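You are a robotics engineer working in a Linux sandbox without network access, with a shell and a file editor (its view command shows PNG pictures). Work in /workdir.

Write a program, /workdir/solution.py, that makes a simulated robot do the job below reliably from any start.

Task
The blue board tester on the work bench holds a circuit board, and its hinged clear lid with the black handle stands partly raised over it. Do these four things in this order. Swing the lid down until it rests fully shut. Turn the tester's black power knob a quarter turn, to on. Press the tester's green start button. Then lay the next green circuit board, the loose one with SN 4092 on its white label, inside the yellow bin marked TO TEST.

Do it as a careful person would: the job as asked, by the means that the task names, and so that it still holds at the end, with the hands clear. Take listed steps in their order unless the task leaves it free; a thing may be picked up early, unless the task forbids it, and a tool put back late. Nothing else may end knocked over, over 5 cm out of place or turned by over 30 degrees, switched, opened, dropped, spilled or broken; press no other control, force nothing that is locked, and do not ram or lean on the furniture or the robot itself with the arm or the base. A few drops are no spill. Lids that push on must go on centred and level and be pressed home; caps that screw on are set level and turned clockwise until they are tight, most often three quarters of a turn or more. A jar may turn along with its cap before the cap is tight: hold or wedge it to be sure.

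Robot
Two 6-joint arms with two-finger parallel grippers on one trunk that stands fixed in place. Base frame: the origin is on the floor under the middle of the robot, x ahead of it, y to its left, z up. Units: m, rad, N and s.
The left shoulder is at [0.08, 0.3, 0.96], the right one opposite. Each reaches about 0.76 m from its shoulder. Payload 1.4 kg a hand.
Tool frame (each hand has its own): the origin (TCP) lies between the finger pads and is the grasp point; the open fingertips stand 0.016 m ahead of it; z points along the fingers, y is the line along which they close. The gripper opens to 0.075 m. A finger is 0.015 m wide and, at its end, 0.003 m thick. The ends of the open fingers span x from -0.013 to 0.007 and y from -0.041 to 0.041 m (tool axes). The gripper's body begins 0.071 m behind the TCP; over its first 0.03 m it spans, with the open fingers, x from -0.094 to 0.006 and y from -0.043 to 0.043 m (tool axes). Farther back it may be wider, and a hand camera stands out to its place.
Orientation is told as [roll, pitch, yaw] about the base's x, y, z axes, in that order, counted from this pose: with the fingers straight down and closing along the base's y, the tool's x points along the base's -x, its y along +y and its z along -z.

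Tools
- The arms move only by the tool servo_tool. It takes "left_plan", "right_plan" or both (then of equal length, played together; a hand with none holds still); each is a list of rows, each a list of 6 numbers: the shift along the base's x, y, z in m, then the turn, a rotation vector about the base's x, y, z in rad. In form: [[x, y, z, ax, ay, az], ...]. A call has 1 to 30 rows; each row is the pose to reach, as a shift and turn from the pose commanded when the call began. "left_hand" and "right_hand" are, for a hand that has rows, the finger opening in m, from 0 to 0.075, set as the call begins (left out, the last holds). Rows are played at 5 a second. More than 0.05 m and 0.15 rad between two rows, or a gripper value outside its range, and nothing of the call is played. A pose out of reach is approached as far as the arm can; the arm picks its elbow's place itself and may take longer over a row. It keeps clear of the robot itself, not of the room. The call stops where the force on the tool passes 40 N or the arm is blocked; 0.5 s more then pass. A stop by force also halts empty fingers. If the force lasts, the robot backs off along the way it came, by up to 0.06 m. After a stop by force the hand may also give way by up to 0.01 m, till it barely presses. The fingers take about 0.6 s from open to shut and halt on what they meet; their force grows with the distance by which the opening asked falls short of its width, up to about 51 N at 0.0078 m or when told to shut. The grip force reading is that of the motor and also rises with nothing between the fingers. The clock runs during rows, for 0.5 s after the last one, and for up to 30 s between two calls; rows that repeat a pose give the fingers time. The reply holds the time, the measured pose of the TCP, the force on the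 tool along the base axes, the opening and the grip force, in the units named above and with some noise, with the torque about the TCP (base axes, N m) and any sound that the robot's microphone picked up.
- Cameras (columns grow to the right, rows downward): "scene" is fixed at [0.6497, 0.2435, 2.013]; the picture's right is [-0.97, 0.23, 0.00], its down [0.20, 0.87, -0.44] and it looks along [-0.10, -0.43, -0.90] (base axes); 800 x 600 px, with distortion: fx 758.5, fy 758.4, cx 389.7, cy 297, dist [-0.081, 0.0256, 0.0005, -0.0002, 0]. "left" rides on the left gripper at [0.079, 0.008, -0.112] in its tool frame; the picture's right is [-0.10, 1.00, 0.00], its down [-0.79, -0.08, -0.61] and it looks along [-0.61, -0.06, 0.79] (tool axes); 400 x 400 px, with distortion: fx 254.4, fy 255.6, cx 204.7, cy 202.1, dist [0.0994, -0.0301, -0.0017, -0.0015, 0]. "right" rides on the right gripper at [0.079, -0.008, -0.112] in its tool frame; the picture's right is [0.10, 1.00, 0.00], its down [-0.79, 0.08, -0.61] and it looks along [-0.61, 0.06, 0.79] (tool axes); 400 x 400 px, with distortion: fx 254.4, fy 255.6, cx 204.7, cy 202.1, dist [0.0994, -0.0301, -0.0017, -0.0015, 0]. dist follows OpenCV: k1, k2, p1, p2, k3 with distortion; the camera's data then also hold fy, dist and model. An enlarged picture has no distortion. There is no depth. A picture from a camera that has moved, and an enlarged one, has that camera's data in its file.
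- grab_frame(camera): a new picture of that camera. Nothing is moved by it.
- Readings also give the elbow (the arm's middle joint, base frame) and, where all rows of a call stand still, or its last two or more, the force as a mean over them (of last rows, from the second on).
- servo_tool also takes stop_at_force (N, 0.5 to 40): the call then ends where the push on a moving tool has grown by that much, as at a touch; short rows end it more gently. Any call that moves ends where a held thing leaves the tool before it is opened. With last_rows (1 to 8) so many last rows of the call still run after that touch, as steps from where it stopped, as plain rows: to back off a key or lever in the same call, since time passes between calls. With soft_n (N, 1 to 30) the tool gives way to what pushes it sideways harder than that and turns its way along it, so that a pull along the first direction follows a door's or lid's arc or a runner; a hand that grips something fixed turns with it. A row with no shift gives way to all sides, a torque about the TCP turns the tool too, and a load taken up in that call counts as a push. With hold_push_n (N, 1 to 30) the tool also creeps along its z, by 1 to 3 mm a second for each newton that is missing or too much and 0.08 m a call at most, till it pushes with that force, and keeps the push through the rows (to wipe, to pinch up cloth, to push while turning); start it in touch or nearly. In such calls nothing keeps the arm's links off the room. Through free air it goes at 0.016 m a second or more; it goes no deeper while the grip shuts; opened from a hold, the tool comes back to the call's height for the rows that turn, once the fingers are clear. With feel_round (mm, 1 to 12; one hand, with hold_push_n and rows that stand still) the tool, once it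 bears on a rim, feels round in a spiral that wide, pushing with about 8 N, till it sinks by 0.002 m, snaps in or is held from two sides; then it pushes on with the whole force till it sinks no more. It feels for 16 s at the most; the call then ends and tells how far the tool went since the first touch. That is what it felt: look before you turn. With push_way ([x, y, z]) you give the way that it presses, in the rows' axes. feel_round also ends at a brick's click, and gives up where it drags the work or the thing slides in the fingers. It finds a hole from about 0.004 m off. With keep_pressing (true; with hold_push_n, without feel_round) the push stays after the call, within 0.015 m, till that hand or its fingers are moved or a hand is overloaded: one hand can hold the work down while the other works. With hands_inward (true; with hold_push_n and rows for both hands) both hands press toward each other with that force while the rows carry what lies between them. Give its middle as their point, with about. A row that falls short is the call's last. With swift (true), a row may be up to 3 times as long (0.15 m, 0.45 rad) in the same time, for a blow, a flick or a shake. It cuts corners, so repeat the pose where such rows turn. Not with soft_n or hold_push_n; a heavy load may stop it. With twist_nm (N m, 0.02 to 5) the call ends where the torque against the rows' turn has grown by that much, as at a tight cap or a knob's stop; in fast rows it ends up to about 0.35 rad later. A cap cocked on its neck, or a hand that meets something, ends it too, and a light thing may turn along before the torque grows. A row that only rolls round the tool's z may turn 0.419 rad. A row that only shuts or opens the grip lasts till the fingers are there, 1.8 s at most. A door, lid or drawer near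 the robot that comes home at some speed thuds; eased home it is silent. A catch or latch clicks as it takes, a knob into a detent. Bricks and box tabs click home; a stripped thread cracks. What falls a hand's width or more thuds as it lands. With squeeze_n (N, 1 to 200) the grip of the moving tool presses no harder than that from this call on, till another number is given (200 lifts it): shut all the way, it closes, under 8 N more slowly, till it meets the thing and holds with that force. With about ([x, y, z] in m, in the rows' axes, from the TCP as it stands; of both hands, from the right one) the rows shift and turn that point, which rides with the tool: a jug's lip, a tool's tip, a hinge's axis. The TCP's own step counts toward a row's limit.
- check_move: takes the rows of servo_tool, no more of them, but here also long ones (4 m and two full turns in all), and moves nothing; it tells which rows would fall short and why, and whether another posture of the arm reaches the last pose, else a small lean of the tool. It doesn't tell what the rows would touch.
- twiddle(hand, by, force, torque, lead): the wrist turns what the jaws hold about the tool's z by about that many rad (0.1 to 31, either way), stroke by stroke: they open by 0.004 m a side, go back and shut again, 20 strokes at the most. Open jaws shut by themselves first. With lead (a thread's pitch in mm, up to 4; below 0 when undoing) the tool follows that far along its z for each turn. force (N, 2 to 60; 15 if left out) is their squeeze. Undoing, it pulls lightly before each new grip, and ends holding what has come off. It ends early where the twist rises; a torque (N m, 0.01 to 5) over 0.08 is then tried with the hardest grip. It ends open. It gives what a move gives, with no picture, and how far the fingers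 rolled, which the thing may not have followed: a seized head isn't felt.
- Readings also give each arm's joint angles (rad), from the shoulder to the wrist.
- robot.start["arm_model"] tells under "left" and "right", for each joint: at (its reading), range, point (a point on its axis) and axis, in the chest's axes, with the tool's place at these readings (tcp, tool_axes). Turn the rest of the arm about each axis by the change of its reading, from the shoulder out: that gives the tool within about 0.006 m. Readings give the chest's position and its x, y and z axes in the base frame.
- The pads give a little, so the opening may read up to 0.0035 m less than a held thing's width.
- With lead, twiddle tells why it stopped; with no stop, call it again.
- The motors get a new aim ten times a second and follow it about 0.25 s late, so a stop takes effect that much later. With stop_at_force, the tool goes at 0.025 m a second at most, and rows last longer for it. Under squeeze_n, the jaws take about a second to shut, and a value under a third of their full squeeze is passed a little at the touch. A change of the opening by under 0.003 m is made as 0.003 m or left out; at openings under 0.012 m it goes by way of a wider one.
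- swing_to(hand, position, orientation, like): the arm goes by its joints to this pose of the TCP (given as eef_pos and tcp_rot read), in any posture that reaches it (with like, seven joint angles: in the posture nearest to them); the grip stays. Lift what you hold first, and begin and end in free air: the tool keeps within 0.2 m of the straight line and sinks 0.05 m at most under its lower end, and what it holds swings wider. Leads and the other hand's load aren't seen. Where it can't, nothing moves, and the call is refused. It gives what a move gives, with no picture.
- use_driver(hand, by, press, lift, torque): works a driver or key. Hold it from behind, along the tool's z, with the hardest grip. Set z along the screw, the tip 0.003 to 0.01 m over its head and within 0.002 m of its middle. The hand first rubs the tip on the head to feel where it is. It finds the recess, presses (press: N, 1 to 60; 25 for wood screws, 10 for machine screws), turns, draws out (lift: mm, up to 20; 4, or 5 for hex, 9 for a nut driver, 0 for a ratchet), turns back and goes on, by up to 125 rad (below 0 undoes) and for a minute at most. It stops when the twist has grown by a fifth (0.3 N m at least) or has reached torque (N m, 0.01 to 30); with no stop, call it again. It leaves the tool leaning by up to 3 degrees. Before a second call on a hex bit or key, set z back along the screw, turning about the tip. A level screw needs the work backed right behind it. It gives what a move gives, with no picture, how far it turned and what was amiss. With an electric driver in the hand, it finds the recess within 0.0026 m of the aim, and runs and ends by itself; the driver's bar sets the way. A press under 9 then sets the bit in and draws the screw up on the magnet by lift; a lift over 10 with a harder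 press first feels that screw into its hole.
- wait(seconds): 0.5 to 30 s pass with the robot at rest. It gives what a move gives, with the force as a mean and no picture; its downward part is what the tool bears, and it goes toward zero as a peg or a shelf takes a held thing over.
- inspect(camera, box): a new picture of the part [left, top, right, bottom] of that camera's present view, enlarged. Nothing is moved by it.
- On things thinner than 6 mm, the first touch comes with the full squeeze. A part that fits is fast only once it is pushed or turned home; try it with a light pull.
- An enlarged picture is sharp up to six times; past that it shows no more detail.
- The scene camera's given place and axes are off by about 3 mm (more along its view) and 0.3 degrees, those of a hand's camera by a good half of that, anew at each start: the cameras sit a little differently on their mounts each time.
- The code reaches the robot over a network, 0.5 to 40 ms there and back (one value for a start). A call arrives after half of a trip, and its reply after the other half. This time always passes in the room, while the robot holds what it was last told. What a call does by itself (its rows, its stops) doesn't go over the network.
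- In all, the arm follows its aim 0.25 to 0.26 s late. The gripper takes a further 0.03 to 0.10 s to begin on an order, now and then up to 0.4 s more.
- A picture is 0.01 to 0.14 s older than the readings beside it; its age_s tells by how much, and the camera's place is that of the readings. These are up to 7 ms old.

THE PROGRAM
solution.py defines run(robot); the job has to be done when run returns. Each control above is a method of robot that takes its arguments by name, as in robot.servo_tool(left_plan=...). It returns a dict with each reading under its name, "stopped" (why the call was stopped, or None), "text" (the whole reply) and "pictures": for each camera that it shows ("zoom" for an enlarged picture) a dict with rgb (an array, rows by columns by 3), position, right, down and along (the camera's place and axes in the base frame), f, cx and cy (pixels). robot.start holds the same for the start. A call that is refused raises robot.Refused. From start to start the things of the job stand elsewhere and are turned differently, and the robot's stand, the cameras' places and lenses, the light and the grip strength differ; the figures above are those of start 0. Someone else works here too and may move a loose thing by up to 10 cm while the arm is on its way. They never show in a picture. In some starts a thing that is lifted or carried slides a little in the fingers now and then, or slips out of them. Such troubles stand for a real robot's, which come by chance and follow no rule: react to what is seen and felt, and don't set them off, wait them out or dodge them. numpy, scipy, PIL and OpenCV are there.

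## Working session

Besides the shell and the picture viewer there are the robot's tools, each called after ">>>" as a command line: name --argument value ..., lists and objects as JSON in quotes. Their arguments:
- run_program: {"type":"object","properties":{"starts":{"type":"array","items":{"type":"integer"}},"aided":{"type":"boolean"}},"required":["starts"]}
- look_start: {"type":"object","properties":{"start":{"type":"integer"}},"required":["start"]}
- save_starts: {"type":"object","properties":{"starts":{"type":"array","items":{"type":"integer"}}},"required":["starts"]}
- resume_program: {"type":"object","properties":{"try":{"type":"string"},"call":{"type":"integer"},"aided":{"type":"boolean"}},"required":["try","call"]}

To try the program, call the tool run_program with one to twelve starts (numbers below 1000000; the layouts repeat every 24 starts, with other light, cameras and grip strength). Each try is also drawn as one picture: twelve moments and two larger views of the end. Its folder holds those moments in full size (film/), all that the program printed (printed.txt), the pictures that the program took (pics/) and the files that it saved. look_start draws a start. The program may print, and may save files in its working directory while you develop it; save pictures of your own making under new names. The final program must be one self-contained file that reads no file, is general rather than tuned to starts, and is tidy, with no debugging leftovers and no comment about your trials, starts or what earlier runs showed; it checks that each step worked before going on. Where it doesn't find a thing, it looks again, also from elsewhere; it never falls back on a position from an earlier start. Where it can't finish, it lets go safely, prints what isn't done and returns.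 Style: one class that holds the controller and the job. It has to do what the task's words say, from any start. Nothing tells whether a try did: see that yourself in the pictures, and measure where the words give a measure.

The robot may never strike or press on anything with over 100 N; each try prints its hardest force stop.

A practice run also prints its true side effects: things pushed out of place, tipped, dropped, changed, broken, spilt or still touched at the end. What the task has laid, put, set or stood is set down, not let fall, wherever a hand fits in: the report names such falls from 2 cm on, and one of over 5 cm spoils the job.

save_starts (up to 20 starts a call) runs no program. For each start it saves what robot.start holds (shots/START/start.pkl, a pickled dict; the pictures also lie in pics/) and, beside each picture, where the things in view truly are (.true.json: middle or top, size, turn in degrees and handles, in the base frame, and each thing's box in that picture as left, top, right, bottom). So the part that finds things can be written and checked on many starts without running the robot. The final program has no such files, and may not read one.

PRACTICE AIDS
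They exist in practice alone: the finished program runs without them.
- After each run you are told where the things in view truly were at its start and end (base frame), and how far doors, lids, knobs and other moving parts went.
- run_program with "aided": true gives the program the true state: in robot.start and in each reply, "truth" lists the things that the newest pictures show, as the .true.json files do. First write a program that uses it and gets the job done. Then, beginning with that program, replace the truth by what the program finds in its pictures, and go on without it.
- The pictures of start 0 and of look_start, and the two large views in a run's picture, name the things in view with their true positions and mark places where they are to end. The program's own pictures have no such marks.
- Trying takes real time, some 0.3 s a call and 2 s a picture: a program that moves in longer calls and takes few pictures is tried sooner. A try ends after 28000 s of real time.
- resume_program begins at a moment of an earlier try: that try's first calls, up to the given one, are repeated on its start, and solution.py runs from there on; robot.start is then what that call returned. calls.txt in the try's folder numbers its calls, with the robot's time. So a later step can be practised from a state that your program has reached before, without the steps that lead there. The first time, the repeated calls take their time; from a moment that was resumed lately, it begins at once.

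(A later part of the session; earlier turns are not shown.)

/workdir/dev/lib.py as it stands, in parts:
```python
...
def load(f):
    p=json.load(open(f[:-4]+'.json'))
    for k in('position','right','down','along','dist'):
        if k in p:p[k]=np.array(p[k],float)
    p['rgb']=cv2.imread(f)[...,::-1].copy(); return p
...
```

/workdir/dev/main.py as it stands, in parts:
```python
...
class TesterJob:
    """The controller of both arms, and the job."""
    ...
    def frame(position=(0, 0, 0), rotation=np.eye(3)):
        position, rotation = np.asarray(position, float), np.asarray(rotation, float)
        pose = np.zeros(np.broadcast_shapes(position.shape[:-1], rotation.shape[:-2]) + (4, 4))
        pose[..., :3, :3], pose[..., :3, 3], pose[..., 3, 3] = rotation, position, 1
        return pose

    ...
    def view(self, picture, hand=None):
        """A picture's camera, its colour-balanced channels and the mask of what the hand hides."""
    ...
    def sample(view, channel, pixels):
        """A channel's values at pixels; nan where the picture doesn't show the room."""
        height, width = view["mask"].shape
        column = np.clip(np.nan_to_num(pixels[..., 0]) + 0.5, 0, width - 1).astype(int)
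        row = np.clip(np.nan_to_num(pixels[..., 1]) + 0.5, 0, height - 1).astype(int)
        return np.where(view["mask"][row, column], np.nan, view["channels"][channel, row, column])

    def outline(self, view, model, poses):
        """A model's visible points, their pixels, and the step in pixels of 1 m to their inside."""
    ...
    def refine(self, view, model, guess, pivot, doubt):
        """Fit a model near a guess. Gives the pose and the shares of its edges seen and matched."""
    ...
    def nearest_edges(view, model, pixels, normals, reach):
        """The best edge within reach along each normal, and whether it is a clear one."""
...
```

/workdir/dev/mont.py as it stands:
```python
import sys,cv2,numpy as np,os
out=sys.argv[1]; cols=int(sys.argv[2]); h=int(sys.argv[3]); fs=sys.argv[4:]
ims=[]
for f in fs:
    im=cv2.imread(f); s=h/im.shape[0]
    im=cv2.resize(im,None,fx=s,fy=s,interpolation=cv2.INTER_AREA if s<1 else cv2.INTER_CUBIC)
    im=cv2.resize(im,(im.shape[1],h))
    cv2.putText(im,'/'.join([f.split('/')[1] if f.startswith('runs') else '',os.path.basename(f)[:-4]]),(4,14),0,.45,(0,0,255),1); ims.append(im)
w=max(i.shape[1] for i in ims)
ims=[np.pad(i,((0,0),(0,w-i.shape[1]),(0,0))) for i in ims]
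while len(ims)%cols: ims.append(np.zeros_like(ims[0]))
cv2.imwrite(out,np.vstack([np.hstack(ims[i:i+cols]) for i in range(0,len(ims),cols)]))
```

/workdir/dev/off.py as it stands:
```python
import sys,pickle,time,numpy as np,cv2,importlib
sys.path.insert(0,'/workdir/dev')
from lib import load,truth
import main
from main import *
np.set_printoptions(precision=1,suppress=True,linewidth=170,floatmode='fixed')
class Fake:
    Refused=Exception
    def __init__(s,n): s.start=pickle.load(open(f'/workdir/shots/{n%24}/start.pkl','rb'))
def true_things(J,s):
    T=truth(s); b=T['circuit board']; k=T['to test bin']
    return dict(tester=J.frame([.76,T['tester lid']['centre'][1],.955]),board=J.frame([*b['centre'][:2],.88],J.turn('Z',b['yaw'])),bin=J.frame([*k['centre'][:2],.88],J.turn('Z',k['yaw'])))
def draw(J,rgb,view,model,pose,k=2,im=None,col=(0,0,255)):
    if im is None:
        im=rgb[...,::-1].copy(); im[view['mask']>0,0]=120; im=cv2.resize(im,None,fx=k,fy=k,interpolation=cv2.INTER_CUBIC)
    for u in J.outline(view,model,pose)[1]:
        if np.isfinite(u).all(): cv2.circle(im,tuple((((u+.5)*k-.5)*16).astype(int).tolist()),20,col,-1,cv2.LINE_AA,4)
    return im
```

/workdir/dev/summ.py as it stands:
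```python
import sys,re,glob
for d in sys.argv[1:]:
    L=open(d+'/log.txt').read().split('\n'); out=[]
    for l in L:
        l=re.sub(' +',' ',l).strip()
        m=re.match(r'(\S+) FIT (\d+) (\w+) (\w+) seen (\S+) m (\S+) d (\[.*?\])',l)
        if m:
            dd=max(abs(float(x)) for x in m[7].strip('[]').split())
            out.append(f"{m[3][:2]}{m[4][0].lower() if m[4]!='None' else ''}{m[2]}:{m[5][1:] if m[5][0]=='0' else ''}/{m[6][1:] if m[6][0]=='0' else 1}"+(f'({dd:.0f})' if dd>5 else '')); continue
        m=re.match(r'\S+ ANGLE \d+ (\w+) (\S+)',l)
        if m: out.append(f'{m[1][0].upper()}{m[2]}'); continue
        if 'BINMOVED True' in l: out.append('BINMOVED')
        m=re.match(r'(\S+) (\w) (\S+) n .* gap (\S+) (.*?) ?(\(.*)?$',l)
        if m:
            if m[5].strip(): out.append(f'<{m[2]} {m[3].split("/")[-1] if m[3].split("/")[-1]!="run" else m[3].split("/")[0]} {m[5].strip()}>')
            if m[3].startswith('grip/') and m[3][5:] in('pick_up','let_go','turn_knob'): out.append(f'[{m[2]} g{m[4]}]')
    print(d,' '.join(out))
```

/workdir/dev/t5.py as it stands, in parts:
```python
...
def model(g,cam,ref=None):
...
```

```bash
cd /workdir; python3 dev/summ.py runs/013_start* | cut -c1-900; for s in 11 15 17 1 22 2; do echo $s $(grep DISPLAY runs/013_start$s/log.txt | cut -c8- | tr -s ' \n' ' '); done; for s in 22 17; do grep -v "FIT\|ERROR\|ANGLE\|DISPLAY" runs/013_start$s/log.txt | sed 's/  */ /g' | sed -n '/grip\/turn_knob/,/park/p' | sed 's/, \[0.*//' | cut -c1-150; done
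```

```text
runs/013_start1 te1:/.97(8) bi2:/.91(5) L34.5 tel4:/.79 <l achieve click> tel5:/.82 L-0.5 P0.0 [l g27.9] tel8:.55/.82 tel9:.57/.82 [l g9.0] <l achieve click> [l g27.9] tel10:/.82 P90.0 P90.0 tel13:.68/.73 tel14:.77/.79 <l press_start click> tel15:/.79 P90.0 bi17:/.89(5) bo18:.86/.84 [r g40.0] bor19:.78/.74(6) bor20:.78/.68 [r g15.8] bor21:.62/.64(7) bor22:.62/.57 [r g31.9] bi23:/.91(5) bo24:.86/.89
runs/013_start11 te1:/.94(6) bi2:/.89 L34.5 ter4:.98/.86(12) <r achieve click> ter5:/.86 L0.5 P2.0 [r g28.0] ter8:.55/.85 ter9:.59/.84 [r g9.1] <r achieve click> [r g28.0] ter10:/.86 P92.0 P92.0 tel13:.99/.79(11) tel14:.82/.72 tel15:.90/.74 <l press_start click, click> tel16:/.80 P92.0 bi18:/.89 bo19:.86/.94 [l g39.9] bol20:.84/.67 bol21:.71/.38(39) bi22:/.89 bo23:.86/.94 [l g39.9] bol24:.78/.59 bol25:.78/.57(6) bi26:/.89 bo27:.86/.94 [l g39.9] bol28:.79/.71 bol29:.85/.72 [l g16.1] bol30:.67/.44 bol31:.66/.72 [l g32.2] bi32:/.89 bo33:.78/.88
runs/013_start15 te1:/.96 bi2:/.89 L35.0 ter4:/.81(12) <r achieve click> ter5:/.82 L0.0 P0.0 [r g27.9] ter8:.55/.90(5) ter9:.57/.92 [r g9.0] <r achieve click> [r g28.1] ter10:/.81 P90.0 P90.0 ter13:.42/.70 ter14:.55/.85 <r press_start click, click, click> ter15:/.82 P90.0 bi17:/.89 bo18:.78/.86 [r g56.7] bor19:.42/.91(8) bor20:.46/.90 [r g34.1] bor21:.68/.86 bor22:.68/.79 [r g49.0] bi23:/.89 bo24:.86/.94
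runs/013_start17 te1:/.95 bi2:/.91 L34.5 ter4:/.84(11) <r achieve click> ter5:/.82 L-0.5 P0.0 [r g28.1] ter8:.57/.89 ter9:.57/.90 [r g9.1] <r achieve click> [r g28.3] ter10:/.86(5) P90.0 P90.0 ter13:.40/.76 ter14:.53/.81 <r press_start click, click> ter15:/.83 P90.0 bi17:/.89 bo18:.78/.83 [r g40.0] bor19:.85/.76(7) bor20:.76/.82 [r g15.9] bor21:.64/.42(6) bor22:.66/.61 [r g32.0] bi23:/.91 bo24:.78/.88
runs/013_start2 te1:/.97 bi2:/.89 L34.5 ter4:.92/.84(17) <r achieve click> ter5:/.85 L-0.5 P-2.0 [r g27.9] ter8:.55/.91 ter9:.60/.86 [r g9.2] <r achieve click> [r g27.7] ter10:/.86 P90.0 P90.0 ter13:.40/.83(6) ter14:.49/.88 <r press_start click, click, click> ter15:/.84(12) P90.0 bi17:/.89 bo18:.86/.91 [r g40.0] bor19:.48/.78(13) bor20:.84/.78 [r g16.1] bor21:.65/.76 BINMOVED bi22:/.89 bor23:.65/.79 bor24:.66/.74 [r g32.3] bi25:/.89 bo26:.86/.89
runs/013_start22 te1:/.79(6) bi2:/.52 L35.0 ter4:/.82 <r achieve click> ter5:/.82 L0.0 P0.0 [r g28.0] ter8:.60/.93 ter9:.52/.87 [r g8.8] <r achieve click> [r g28.4] ter10:/.88 P90.0 P90.0 ter13:.42/.73 ter14:.57/.86 <r press_start click> ter15:/.82 P90.0 bi17:/.70(6) bo18:.78/.86 [r g57.4] bor19:.86/.85 bor20:.82/.72(8) [r g34.0] bor21:.36/.57 bor22:.36/.65 [r g49.2] bi23:/.70(6) bo24:.78/.89
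11 DISPLAY 0.00 DISPLAY 0.23 DISPLAY 0.23 DISPLAY 0.15 changed 0.26
15 DISPLAY 0.00 DISPLAY 0.26 DISPLAY 0.26 DISPLAY 0.21 changed 0.29
17 DISPLAY 0.00 DISPLAY 0.26 DISPLAY 0.26 DISPLAY 0.21 changed 0.29
1 DISPLAY 0.00 DISPLAY 0.25 DISPLAY 0.25 DISPLAY 0.21 changed 0.28
22 DISPLAY 0.00 DISPLAY 0.26 DISPLAY 0.26 DISPLAY 0.20 changed 0.29
2 DISPLAY 0.00 DISPLAY 0.25 DISPLAY 0.25 DISPLAY 0.21 changed 0.29
 44.3 r grip/turn_knob n 6 p [ 483.5 -269.4 1068.6] err [-2.6 -0.6 -1.9] r0.5 F [4 1 1] gap 28.0 (-0.0, 0.0, -0.0
 47.4 r transit/come_down n 12 p [ 628.9 -342.3 1031.0] err [-1.6 -0.8 -4.0] r0.5 F [-8 1 -4] gap 28.0 (-0.0, 0.0, -0.0
 49.1 r line/come_down n 6 p [ 637.0 -340.8 1037.5] err [ 2.1 1.1 -1.5] r0.3 F [0 0 1] gap 28.0 (-0.0, 0.0, -0.0
 49.1 SLACK [[-5, -13, 0, -12, -8, -6], [5, 13, 14, 10, 8, 6]]
 51.3 r line/come_down n 7 p [ 634.2 -341.3 1009.5] err [-0.8 0.6 -4.6] r0.4 F [ 8 -2 2] gap 28.0 (-0.0, 0.0, -0.0
 51.3 SLACK [[-5, -3, 0, 0, -8, -7], [3, 13, 0, 10, 4, 6]]
 53.2 r line/come_down n 6 p [ 634.4 -340.8 992.7] err [-0.6 1.2 -6.4] r0.9 F [ 8 -1 3] gap 28.0 (-0.0, 0.0, -0.0
 54.8 r settle/settle n 5 p [ 636.5 -342.4 1000.2] err [ 1.5 -0.4 1.1] r0.3 F [ 4 -1 2] gap 28.0 (-0.0, 0.0, -0.0
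 54.8 SLACK [[-5, -18, 0, -6, -4, -7], [2, 13, 0, 10, 4, 3]]
 56.5 r line/come_down n 6 p [ 635.9 -342.5 990.8] err [ 0.9 -0.5 1.7] r0.1 F [ 8 -1 2] gap 28.0 (-0.0, 0.0, -0.0
 59.7 r grip/turn_knob n 6 p [ 636.0 -342.5 992.5] err [ 1.0 -0.5 3.4] r0.7 F [ 5 -1 0] gap 8.8 (-0.0, -0.0, -0.0
 66.2 r turn_knob/achieve n 30 p [ 635.2 -341.7 993.6] err [-1.1 -2.7 3.2] r1.1 F [ 0 -1 -1] gap 13.2 (-0.0, 63.4, -0.0
 68.0 r turn_knob/achieve n 6 p [ 634.9 -341.4 993.7] err [-1.7 -2.8 3.4] r1.2 F [ 4 -1 1] gap 13.2 (-0.0, 71.2, -0.0
 69.8 r turn_knob/achieve n 6 p [ 634.6 -341.1 992.7] err [-2.3 -3.0 2.5] r1.0 F [-5 -1 0] gap 13.4 (-0.0, 79.4, -0.0
 71.5 r turn_knob/achieve n 6 p [ 634.8 -340.6 992.6] err [-2.6 -2.9 2.4] r0.8 F [ 0 -1 4] gap 13.4 click (-0.0, 88.4, -0.0
 73.9 r grip/turn_knob n 6 p [ 634.5 -341.3 993.4] err [-2.9 -3.6 3.2] r0.8 F [ 1 -1 1] gap 28.4 (-0.0, 89.8, -0.0
 75.6 r line/lift n 6 p [ 637.1 -337.9 1034.4] err [-0.3 -0.2 -5.8] r0.6 F [-6 0 -3] gap 28.4 (-0.0, 89.8, -0.0
 81.2 r transit/stand_by n 25 p [ 484.7 -270.6 1077.1] err [-1.1 0.0 6.2] r0.7 F [3 0 2] gap 28.4 (-0.0, 89.8, -0.0
 85.4 r grip/press_start n 6 p [ 485.8 -269.6 1078.5] err [-1.4 0.4 6.3] r1.2 F [2 0 1] gap 0.0 (-0.0, 89.8, -0.0
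 88.4 r transit/come_down n 12 p [ 630.2 -165.2 1064.6] err [-0.6 -1.0 -2.9] r0.6 F [-7 -2 -4] gap 0.0 (-0.0, 89.8, -0.0
 90.3 r line/come_down n 7 p [ 631.1 -165.1 1056.3] err [ 0.3 -0.9 3.8] r0.5 F [7 2 2] gap 0.0 (-0.0, 89.8, -0.0
 90.3 SLACK [[-5, -15, 0, -9, -4, -7], [2, 13, 7, 10, 4, 3]]
 92.5 r line/come_down n 7 p [ 630.3 -165.5 1027.4] err [-0.5 -1.3 -0.1] r0.3 F [7 1 3] gap 0.0 (-0.0, 89.8, -0.0
 92.5 SLACK [[-5, -11, 0, -6, -4, -7], [3, 13, 0, 10, 0, 1]]
 94.6 r line/come_down n 7 p [ 630.7 -164.1 1001.4] err [-0.0 0.1 -1.1] r0.1 F [7 2 2] gap 0.0 (-0.0, 89.8, -0.0
 94.6 SLACK [[-5, -12, -3, -3, -5, -7], [3, 13, 0, 10, 0, 0]]
 96.5 r line/come_down n 6 p [ 630.4 -165.3 992.0] err [-0.3 -1.1 -0.5] r0.1 F [5 1 0] gap 0.0 (-0.0, 89.8, -0.0
 98.2 r line/press_start n 6 p [ 634.6 -162.4 986.7] err [3.9 1.8 6.2] r1.5 F [3 0 4] gap 0.0 (-0.0, 89.8, 0.0008
 100.2 r line/press_start n 7 p [ 637.9 -164.3 984.5] err [ 7.2 -0.1 12.0] r2.3 F [2 1 4] gap 0.0 click (-0.0, 89.8, 0.0022
 102.3 r line/press_start n 8 p [ 629.3 -164.3 1053.2] err [-1.4 -0.1 -4.3] r0.3 F [-7 -2 -4] gap 0.0 (-0.0, 89.8, -0.0
 105.3 r transit/stand_by n 12 p [ 485.1 -271.8 1072.1] err [-0.8 -1.2 1.3] r0.2 F [3 1 2] gap 0.0 (-0.0, 89.8, -0.0
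 110.5 r transit/park n 20 p [ 213.2 -481.7 1019.4] err [-0.9 2.3 0.3] r0.2 F [ 1 0 -1] gap 0.0 (-0.0, 89.8, -0.0
 44.4 r grip/turn_knob n 6 p [ 492.9 -265.0 1058.1] err [-3.3 -0.2 -2.9] r0.7 F [3 0 0] gap 28.1 (0.0, 0.0, -0.0
 47.4 r transit/come_down n 12 p [ 643.0 -337.0 1053.2] err [ 0.2 -0.2 8.1] r0.9 F [3 0 4] gap 28.1 (0.0, 0.0, -0.0
 49.1 r line/come_down n 6 p [ 641.1 -336.6 1020.3] err [-1.7 0.2 -9.8] r1.1 F [3 0 0] gap 28.1 (0.0, 0.0, -0.0
 50.7 r settle/settle n 5 p [ 642.4 -337.5 1029.4] err [-0.4 -0.7 -0.7] r0.4 F [ 1 0 -1] gap 28.1 (0.0, 0.0, -0.0
 50.7 SLACK [[-5, -10, -2, 0, -4, -2], [5, 13, 0, 0, 8, 5]]
 52.7 r line/come_down n 6 p [ 642.8 -334.7 1005.0] err [-0.1 2.2 -0.2] r0.4 F [4 0 1] gap 28.1 (0.0, 0.0, -0.0
 52.7 SLACK [[-5, -13, -2, -6, -4, -2], [5, 13, 6, 0, 8, 7]]
 54.6 r line/come_down n 6 p [ 642.9 -336.8 989.2] err [ 0.0 0.1 -1.0] r0.5 F [6 0 2] gap 28.1 (0.0, 0.0, -0.0
 54.6 SLACK [[-5, -14, -2, -6, -4, -2], [4, 13, 5, 0, 8, 0]]
 56.4 r line/come_down n 6 p [ 642.8 -337.2 982.0] err [-0.1 -0.3 1.8] r0.3 F [5 0 2] gap 28.1 (0.0, 0.0, -0.0
 59.5 r grip/turn_knob n 6 p [ 643.3 -337.0 981.5] err [ 0.4 -0.1 1.3] r0.3 F [ 1 -1 0] gap 9.1 (0.0, 0.0, -0.0
 65.9 r turn_knob/achieve n 29 p [ 645.9 -335.3 984.6] err [ 1.4 -1.5 2.7] r1.5 F [ 5 -1 2] gap 14.0 (0.0, 62.4, -0.0
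 67.6 r turn_knob/achieve n 6 p [ 645.8 -335.0 984.6] err [ 1.0 -1.6 2.8] r1.2 F [8 0 0] gap 14.3 (0.0, 71.0, -0.0
 69.4 r turn_knob/achieve n 6 p [ 646.2 -334.6 983.8] err [ 1.1 -1.6 2.1] r1.1 F [-2 0 1] gap 14.3 (0.0, 78.9, -0.0
 71.1 r turn_knob/achieve n 6 p [ 646.6 -334.2 983.7] err [ 1.0 -1.6 2.1] r0.9 F [-6 0 -1] gap 14.3 click (0.0, 88.0, -0.0
 73.0 r grip/turn_knob n 6 p [ 646.8 -334.3 984.0] err [ 1.2 -1.7 2.4] r1.0 F [-6 0 -1] gap 28.3 (0.0, 90.0, -0.0
 74.8 r line/lift n 6 p [ 647.2 -333.5 1034.7] err [ 1.6 -0.9 3.1] r0.7 F [1 0 3] gap 28.3 (0.0, 90.0, -0.0
 80.4 r transit/stand_by n 25 p [ 494.2 -266.5 1065.1] err [-0.5 0.7 2.4] r0.5 F [3 0 1] gap 28.3 (0.0, 90.0, -0.0
 84.1 r grip/press_start n 6 p [ 492.0 -265.1 1069.5] err [-1.0 1.2 1.7] r0.6 F [ 1 -1 0] gap 0.0 (0.0, 90.0, -0.0
 87.0 r transit/come_down n 12 p [ 639.5 -159.2 1057.2] err [ 0.1 -0.0 -2.0] r0.3 F [8 2 4] gap 0.0 (0.0, 90.0, -0.0
 88.8 r line/come_down n 6 p [ 637.9 -160.3 1037.1] err [-1.5 -1.1 -7.1] r1.2 F [-1 -2 -3] gap 0.0 (0.0, 90.0, -0.0
 90.3 r settle/settle n 5 p [ 640.8 -160.5 1047.7] err [ 1.4 -1.3 3.5] r0.3 F [ 0 1 -1] gap 0.0 (0.0, 90.0, -0.0
 90.3 SLACK [[-5, -22, 0, -17, -2, 0], [2, 13, 0, 0, 8, 0]]
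 92.3 r line/come_down n 6 p [ 642.0 -161.0 1026.6] err [ 2.5 -1.9 7.3] r1.5 F [9 2 3] gap 0.0 (0.0, 90.0, -0.0
 93.8 r settle/settle n 5 p [ 641.2 -158.3 1022.2] err [1.7 0.8 2.9] r0.8 F [0 0 2] gap 0.0 (0.0, 90.0, -0.0
 93.8 SLACK [[-2, -8, -10, 0, -2, 0]
 96.0 r line/come_down n 7 p [ 638.9 -160.4 991.3] err [-0.6 -1.2 -2.9] r0.6 F [7 2 2] gap 0.0 (0.0, 90.0, -0.0
 97.5 r settle/settle n 5 p [ 639.9 -159.3 992.3] err [ 0.4 -0.1 -1.9] r0.2 F [1 1 0] gap 0.0 (0.0, 90.0, -0.0
 97.5 SLACK [[-1, -17, -10, -6, -6, 0]
 99.1 r line/come_down n 5 p [ 639.3 -159.6 986.4] err [-0.2 -0.4 2.2] r0.2 F [6 2 1] gap 0.0 (0.0, 90.0, -0.0
 100.8 r line/press_start n 6 p [ 642.0 -159.1 979.0] err [2.5 0.1 6.8] r1.0 F [4 1 3] gap 0.0 (0.0, 90.0, -0.0
 102.6 r line/press_start n 6 p [ 645.5 -157.9 975.3] err [ 6.0 1.3 11.1] r2.2 F [0 0 4] gap 0.0 click, click (0.0, 90.0, 0.0026
 104.7 r line/press_start n 8 p [ 638.4 -159.7 1045.2] err [-1.1 -0.5 -4.0] r0.3 F [-5 -1 -1] gap 0.0 (0.0, 90.0, -0.0
 107.9 r transit/stand_by n 13 p [ 494.6 -264.9 1067.0] err [-0.0 2.3 4.4] r0.7 F [3 0 2] gap 0.0 (0.0, 90.0, -0.0
 113.0 r transit/park n 20 p [ 214.1 -482.7 1022.9] err [-0.2 0.9 3.8] r0.7 F [-1 1 -2] gap 0.0 (0.0, 90.0, -0.0
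```

```bash
cd /workdir; python3 dev/mont.py dev/m.png 4 420 runs/013_start11/fit_{20,21,24,25,28,29,30,31}_board.jpg;  grep -A1 "FIT 2[0-9] board left" runs/013_start11/log.txt | sed 's/  */ /g' | grep -v "^--" | cut -c1-150
```

```text
 150.5 FIT 20 board left seen 0.84 m 0.67 d [-1.5 -0.8 1.7] [ 1.7 -1.3 -0.6] at [514.2 132.7 890.2] -165.5
 150.5 ERROR True [-5.0 2.6 8.1] [-2.4 0.5 -1.1]
 154.3 FIT 21 board left seen 0.71 m 0.38 d [11.8 39.4 12.1] [-3.7 2.6 -3.0] at [523.6 167.2 896.7] -167.9
 154.3 ERROR False [-5.0 2.6 8.1] [-2.4 0.5 -1.1]
 171.8 FIT 24 board left seen 0.78 m 0.59 d [-0.9 -0.4 0.4] [ 1.4 -0.8 -0.4] at [547.3 186.9 888.2] -166.3
 171.8 ERROR False [-6.5 1.9 9.8] [-0.7 -0.8 -1.8]
 171.8 FIT 25 board left seen 0.78 m 0.57 d [-6.1 -2.5 0.3] [ 1.5 -0.9 -1.4] at [546.9 186.9 888.4] -166.5
 171.8 ERROR False [-6.5 1.9 9.8] [-0.7 -0.8 -1.8]
 187.3 FIT 28 board left seen 0.79 m 0.71 d [-1.0 -1.6 -0.3] [ 1.9 -0.8 -0.2] at [547.0 186.9 888.0] -166.1
 187.3 ERROR True [-5.5 3.6 10.1] [-2.6 -0.0 -1.5]
 191.2 FIT 29 board left seen 0.85 m 0.72 d [ 1.2 2.1 -0.0] [0.2 0.2 0.4] at [546.8 186.8 886.3] -165.5
 191.2 ERROR True [-6.7 1.5 10.1] [-2.8 -0.3 -1.9]
```

View /workdir/dev/m.png

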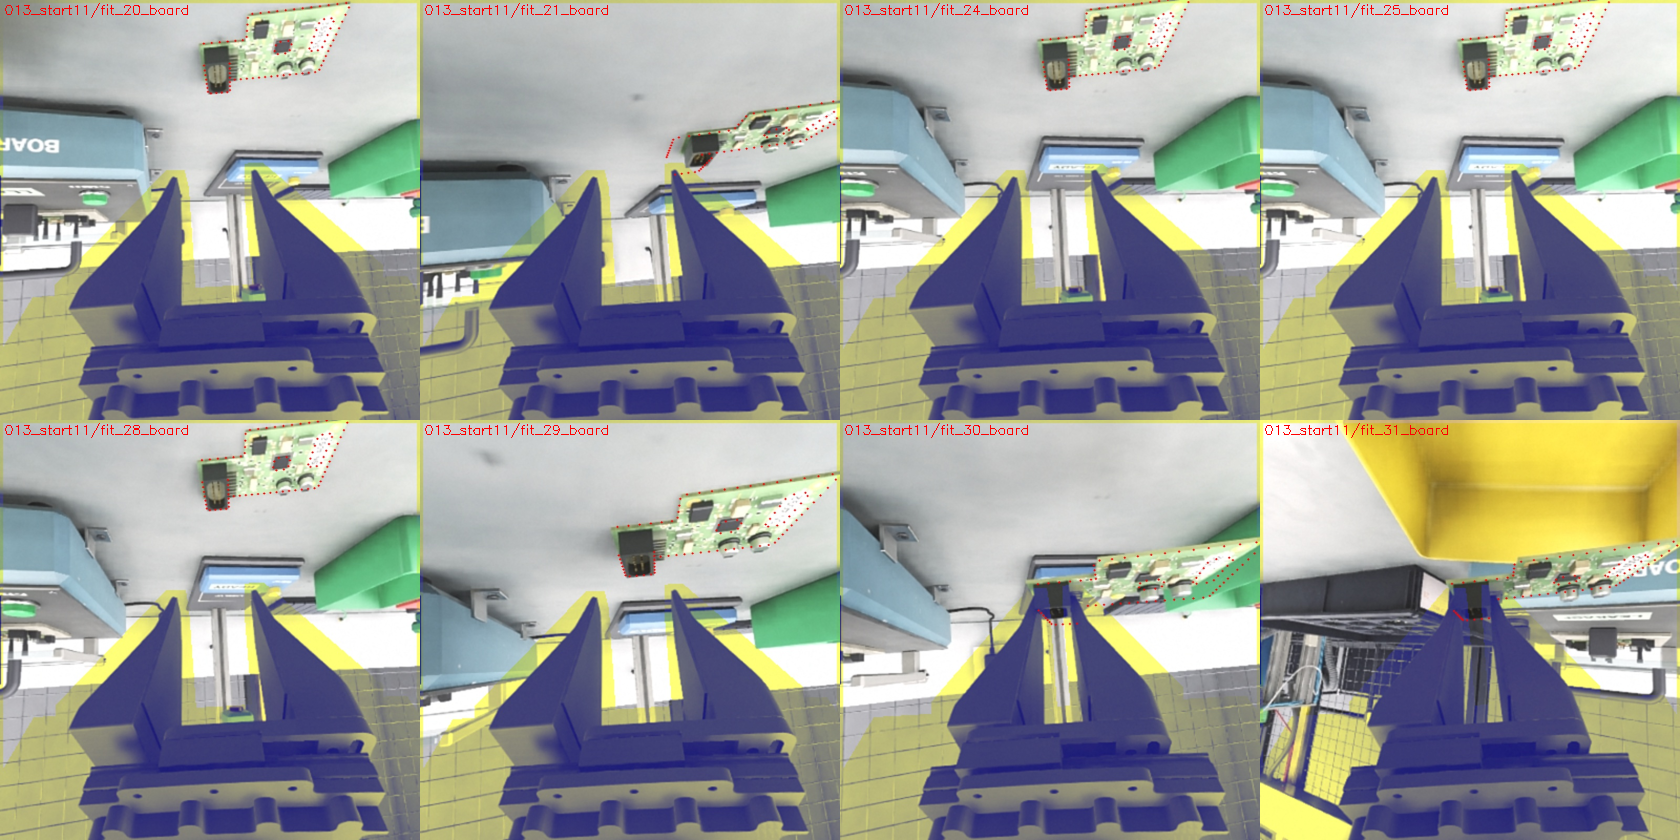

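```bash
cd /workdir; grep -n "BINMOVED" -B3 runs/013_start2/log.txt | cut -c1-100; ls runs/013_start2/pics | grep png | tail -14 | tr '\n' ' '; python3 dev/mont.py dev/m.png 3 480 runs/013_start22/fit_02_bin.jpg runs/013_start22/fit_17_bin.jpg runs/013_start11/fit_02_bin.jpg
```

```text
96- 151.8 r line/pick_up n 10 p [495.8 107.4 977.8] err [-1.8 -2.6 -6.7] r0.7 F [-6 -5 -3] gap 16.1 
97- 151.8   FIT 21 board right seen 0.65 m 0.76 d [ 0.2 -2.8 -1.3] [-0.3 -0.1 -1.1] at [472.4 130.5 
98- 156.9 r transit/put_down n 21 p [ 485.1 -142.4 1004.0] err [ 0.7 -0.5  0.7] r0.8 F [1 1 1] gap 1
99: 156.9   BINMOVED True
--
101- 162.1   FIT 22 bin None seen 1.00 m 0.89 d [2.2 1.4 0.6] [-0.0  0.0  0.3] at [ 457.4 -151.9  88
102- 162.1   FIT 23 board right seen 0.65 m 0.79 d [-0.2 -0.1  0.3] [-0.3  0.4  0.4] at [472.2 128.5
103- 167.4 r transit/put_down n 20 p [ 485.2 -140.8 1003.8] err [0.8 0.8 0.8] r0.6 F [0 1 3] gap 16.
104: 167.4   BINMOVED False
095_right.png 104_right.png 107_scene.png 108_right.png 110_scene.png 111_zoom.png 112_right.png 114_scene.png 115_right.png 116_right.png 126_scene.png 127_zoom.png 128_scene.png 129_zoom.png 
```

View /workdir/dev/m.png

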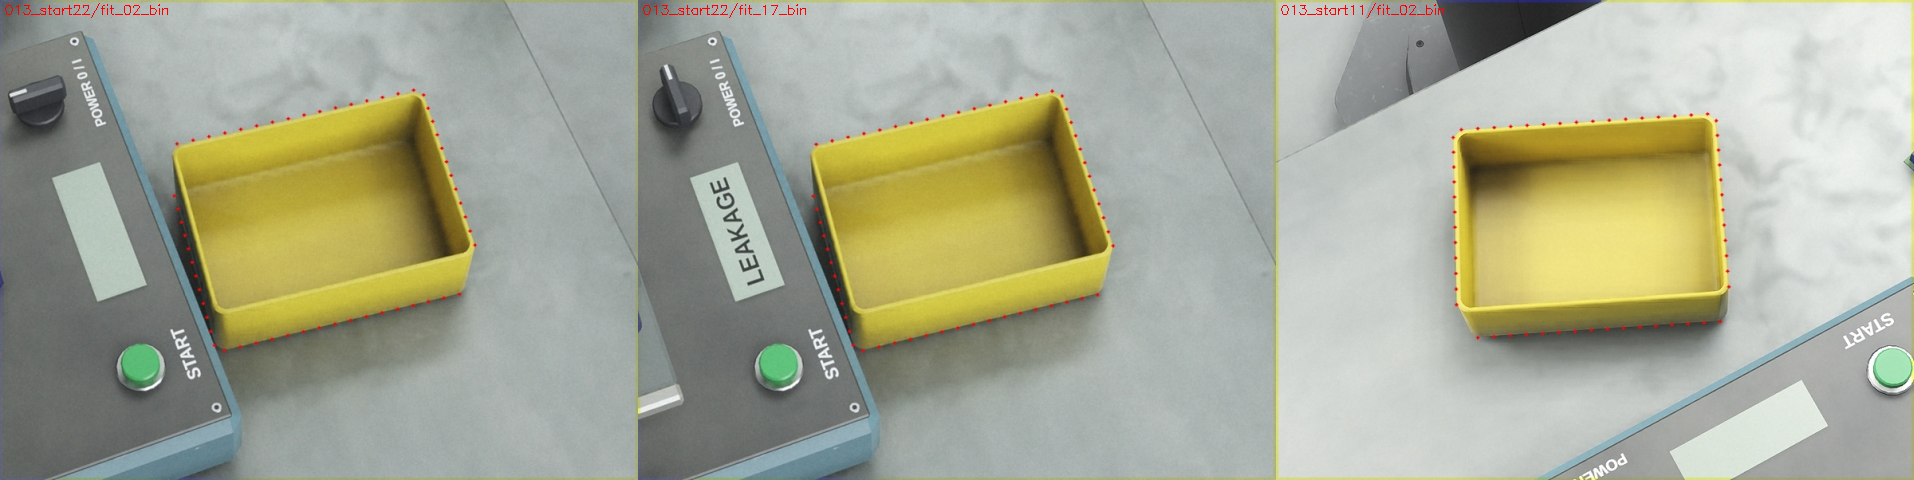

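```bash
cd /workdir/dev; cat >> off.py <<'EOF'
def review(J,v):
    p=dict(rgb=v['rgb'],position=v['camera'][:3,3],right=v['camera'][:3,0],down=v['camera'][:3,1],along=v['camera'][:3,2],f=v['focal'][0],fy=v['focal'][1],cx=v['centre'][0],cy=v['centre'][1],dist=v['lens'])
    w=J.view(p); w['mask']=v['mask']; w['hand']=v['hand']; w['rgb']=v['rgb']; return w
EOF
cat > v6.py <<'EOF'
from off import *
import glob,collections
J=TesterJob(Fake(0)); R=collections.defaultdict(list); rng=np.random.default_rng(1)
def loose(v,model,pose):
    _,px,inw=J.outline(v,model,pose); seen=np.isfinite(J.sample(v,0,px))
    if seen.mean()<.25: return (0,0,0)
    sc=np.linalg.norm(inw[seen],axis=1); n=inw[seen]/(sc[:,None]+1e-9)
    f,st=J.nearest_edges(v,model[seen],px[seen],n,3); off=np.linalg.norm(f-px[seen],axis=1)
    a,b=(J.sample(v,model[:,6].astype(int),px+s*.003*inw) for s in (1,-1)); d=(a-b)*model[:,7]; d=d[np.isfinite(d)]
    return ((st&(off<np.maximum(1.2,.0012*sc))).mean(), (d>.15).mean(), np.clip(d/.4,-1,1).mean())
for f in sorted(glob.glob('../runs/01[03]_*/fit_*.pkl')):
    F=pickle.load(open(f,'rb'))
    if F['name']=='tester' and rng.random()<.6: continue
    v=review(J,F['view']); m=J.models[F['name']]; key=(F['name'],'hand' if v['hand'] else 'scene')
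    p,seen,ma=J.refine(v,m,F['guess'],F['pivot'],F['doubt']); R[key+('pos',)].append((ma,*loose(v,m,p),f[8:-4].replace('_start','_').replace('/fit','')))
    a=rng.uniform(0,6.28); g=J.frame(np.array([np.cos(a),np.sin(a),0])*rng.uniform(.045,.08))@F['guess']
    p2,seen,ma=J.refine(v,m,g,F['pivot'],F['doubt'])
    if seen>.25 and np.linalg.norm((p2-p)[:3,3])>.015: R[key+('neg',)].append((ma,*loose(v,m,p2),''))
for k in sorted(R):
    A=np.array([r[:4] for r in R[k]]); print(k,len(A))
    for j,nm in enumerate(('matched','loose','sign','soft')):
        o=np.argsort(A[:,j]*(1 if k[2]=='pos' else -1))[:6]; print('    ',nm,' '.join('%.2f%s'%(A[i,j],'('+R[k][i][4]+')' if n<4 and j in(0,3) and k[2]=='pos' else '') for n,i in enumerate(o)))
EOF
time python3 v6.py; cd ..; python3 dev/mont.py dev/m.png 2 500 runs/013_start2/pics/{107_scene,108_right}.png
```

```text
('bin', 'scene', 'neg') 34
     matched 0.61 0.39 0.39 0.36 0.32 0.30
     loose 0.61 0.43 0.39 0.39 0.38 0.36
     sign 0.68 0.43 0.41 0.41 0.39 0.39
     soft 0.65 0.43 0.42 0.40 0.40 0.39
('bin', 'scene', 'pos') 34
     matched 0.48(010_22_19) 0.66(013_22_02) 0.70(013_22_23) 0.70(013_22_17) 0.71 0.75
     loose 0.79 0.80 0.80 0.82 0.82 0.82
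     sign 0.86 0.86 0.86 0.86 0.88 0.93
     soft 0.81(013_2_22) 0.82(013_2_25) 0.82(013_2_02) 0.82(013_2_17) 0.84 0.91
('board', 'hand', 'neg') 38
     matched 0.65 0.49 0.47 0.46 0.43 0.40
     loose 0.70 0.57 0.56 0.55 0.54 0.54
     sign 0.79 0.75 0.70 0.68 0.66 0.66
     soft 0.71 0.57 0.54 0.53 0.45 0.44
('board', 'hand', 'pos') 43
     matched 0.14(010_3_22) 0.29(013_11_30) 0.29(013_11_21) 0.37(013_17_21) 0.49 0.51
     loose 0.18 0.38 0.47 0.49 0.59 0.59
     sign 0.16 0.41 0.66 0.66 0.69 0.70
     soft 0.05(010_3_22) 0.31(013_11_21) 0.45(013_2_21) 0.48(013_17_21) 0.50 0.53
('board', 'scene', 'neg') 21
     matched 0.25 0.22 0.21 0.19 0.19 0.17
     loose 0.35 0.27 0.26 0.24 0.22 0.20
     sign 0.44 0.40 0.32 0.29 0.28 0.28
     soft 0.25 0.24 0.23 0.21 0.20 0.14
('board', 'scene', 'pos') 21
     matched 0.78(010_1_26) 0.83(013_17_18) 0.83(010_1_20) 0.84(010_3_30) 0.84 0.86
     loose 0.80 0.85 0.87 0.90 0.92 0.92
     sign 0.79 0.80 0.81 0.81 0.81 0.82
     soft 0.64(013_1_18) 0.69(010_1_20) 0.70(013_11_19) 0.71(013_15_18) 0.72 0.73
('tester', 'hand', 'neg') 31
     matched 0.57 0.53 0.52 0.51 0.50 0.47
     loose 0.59 0.55 0.53 0.52 0.51 0.49
     sign 0.70 0.68 0.67 0.64 0.64 0.63
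     soft 0.60 0.58 0.56 0.55 0.53 0.50
('tester', 'hand', 'pos') 42
     matched 0.21(010_17_26) 0.70(013_15_13) 0.73(013_22_13) 0.73(013_1_13) 0.73 0.76
     loose 0.25 0.76 0.76 0.76 0.77 0.78
     sign 0.34 0.73 0.75 0.76 0.78 0.79
     soft 0.26(010_17_26) 0.54(010_17_15) 0.59(010_17_10) 0.63(010_22_10) 0.69 0.72
('tester', 'scene', 'neg') 4
     matched 0.40 0.37 0.07 0.07
     loose 0.42 0.40 0.12 0.11
     sign 0.42 0.40 0.21 0.21
     soft 0.36 0.33 0.10 0.07
('tester', 'scene', 'pos') 4
     matched 0.81(010_22_01) 0.95(010_11_01) 0.95(013_17_01) 0.96(013_15_01)
     loose 0.86 0.96 0.97 0.98
     sign 0.86 0.92 0.92 0.97
     soft 0.82(010_22_01) 0.88(010_11_01) 0.90(013_15_01) 0.94(013_17_01)
real	0m52.873s
user	0m48.531s
sys	0m2.653s
```

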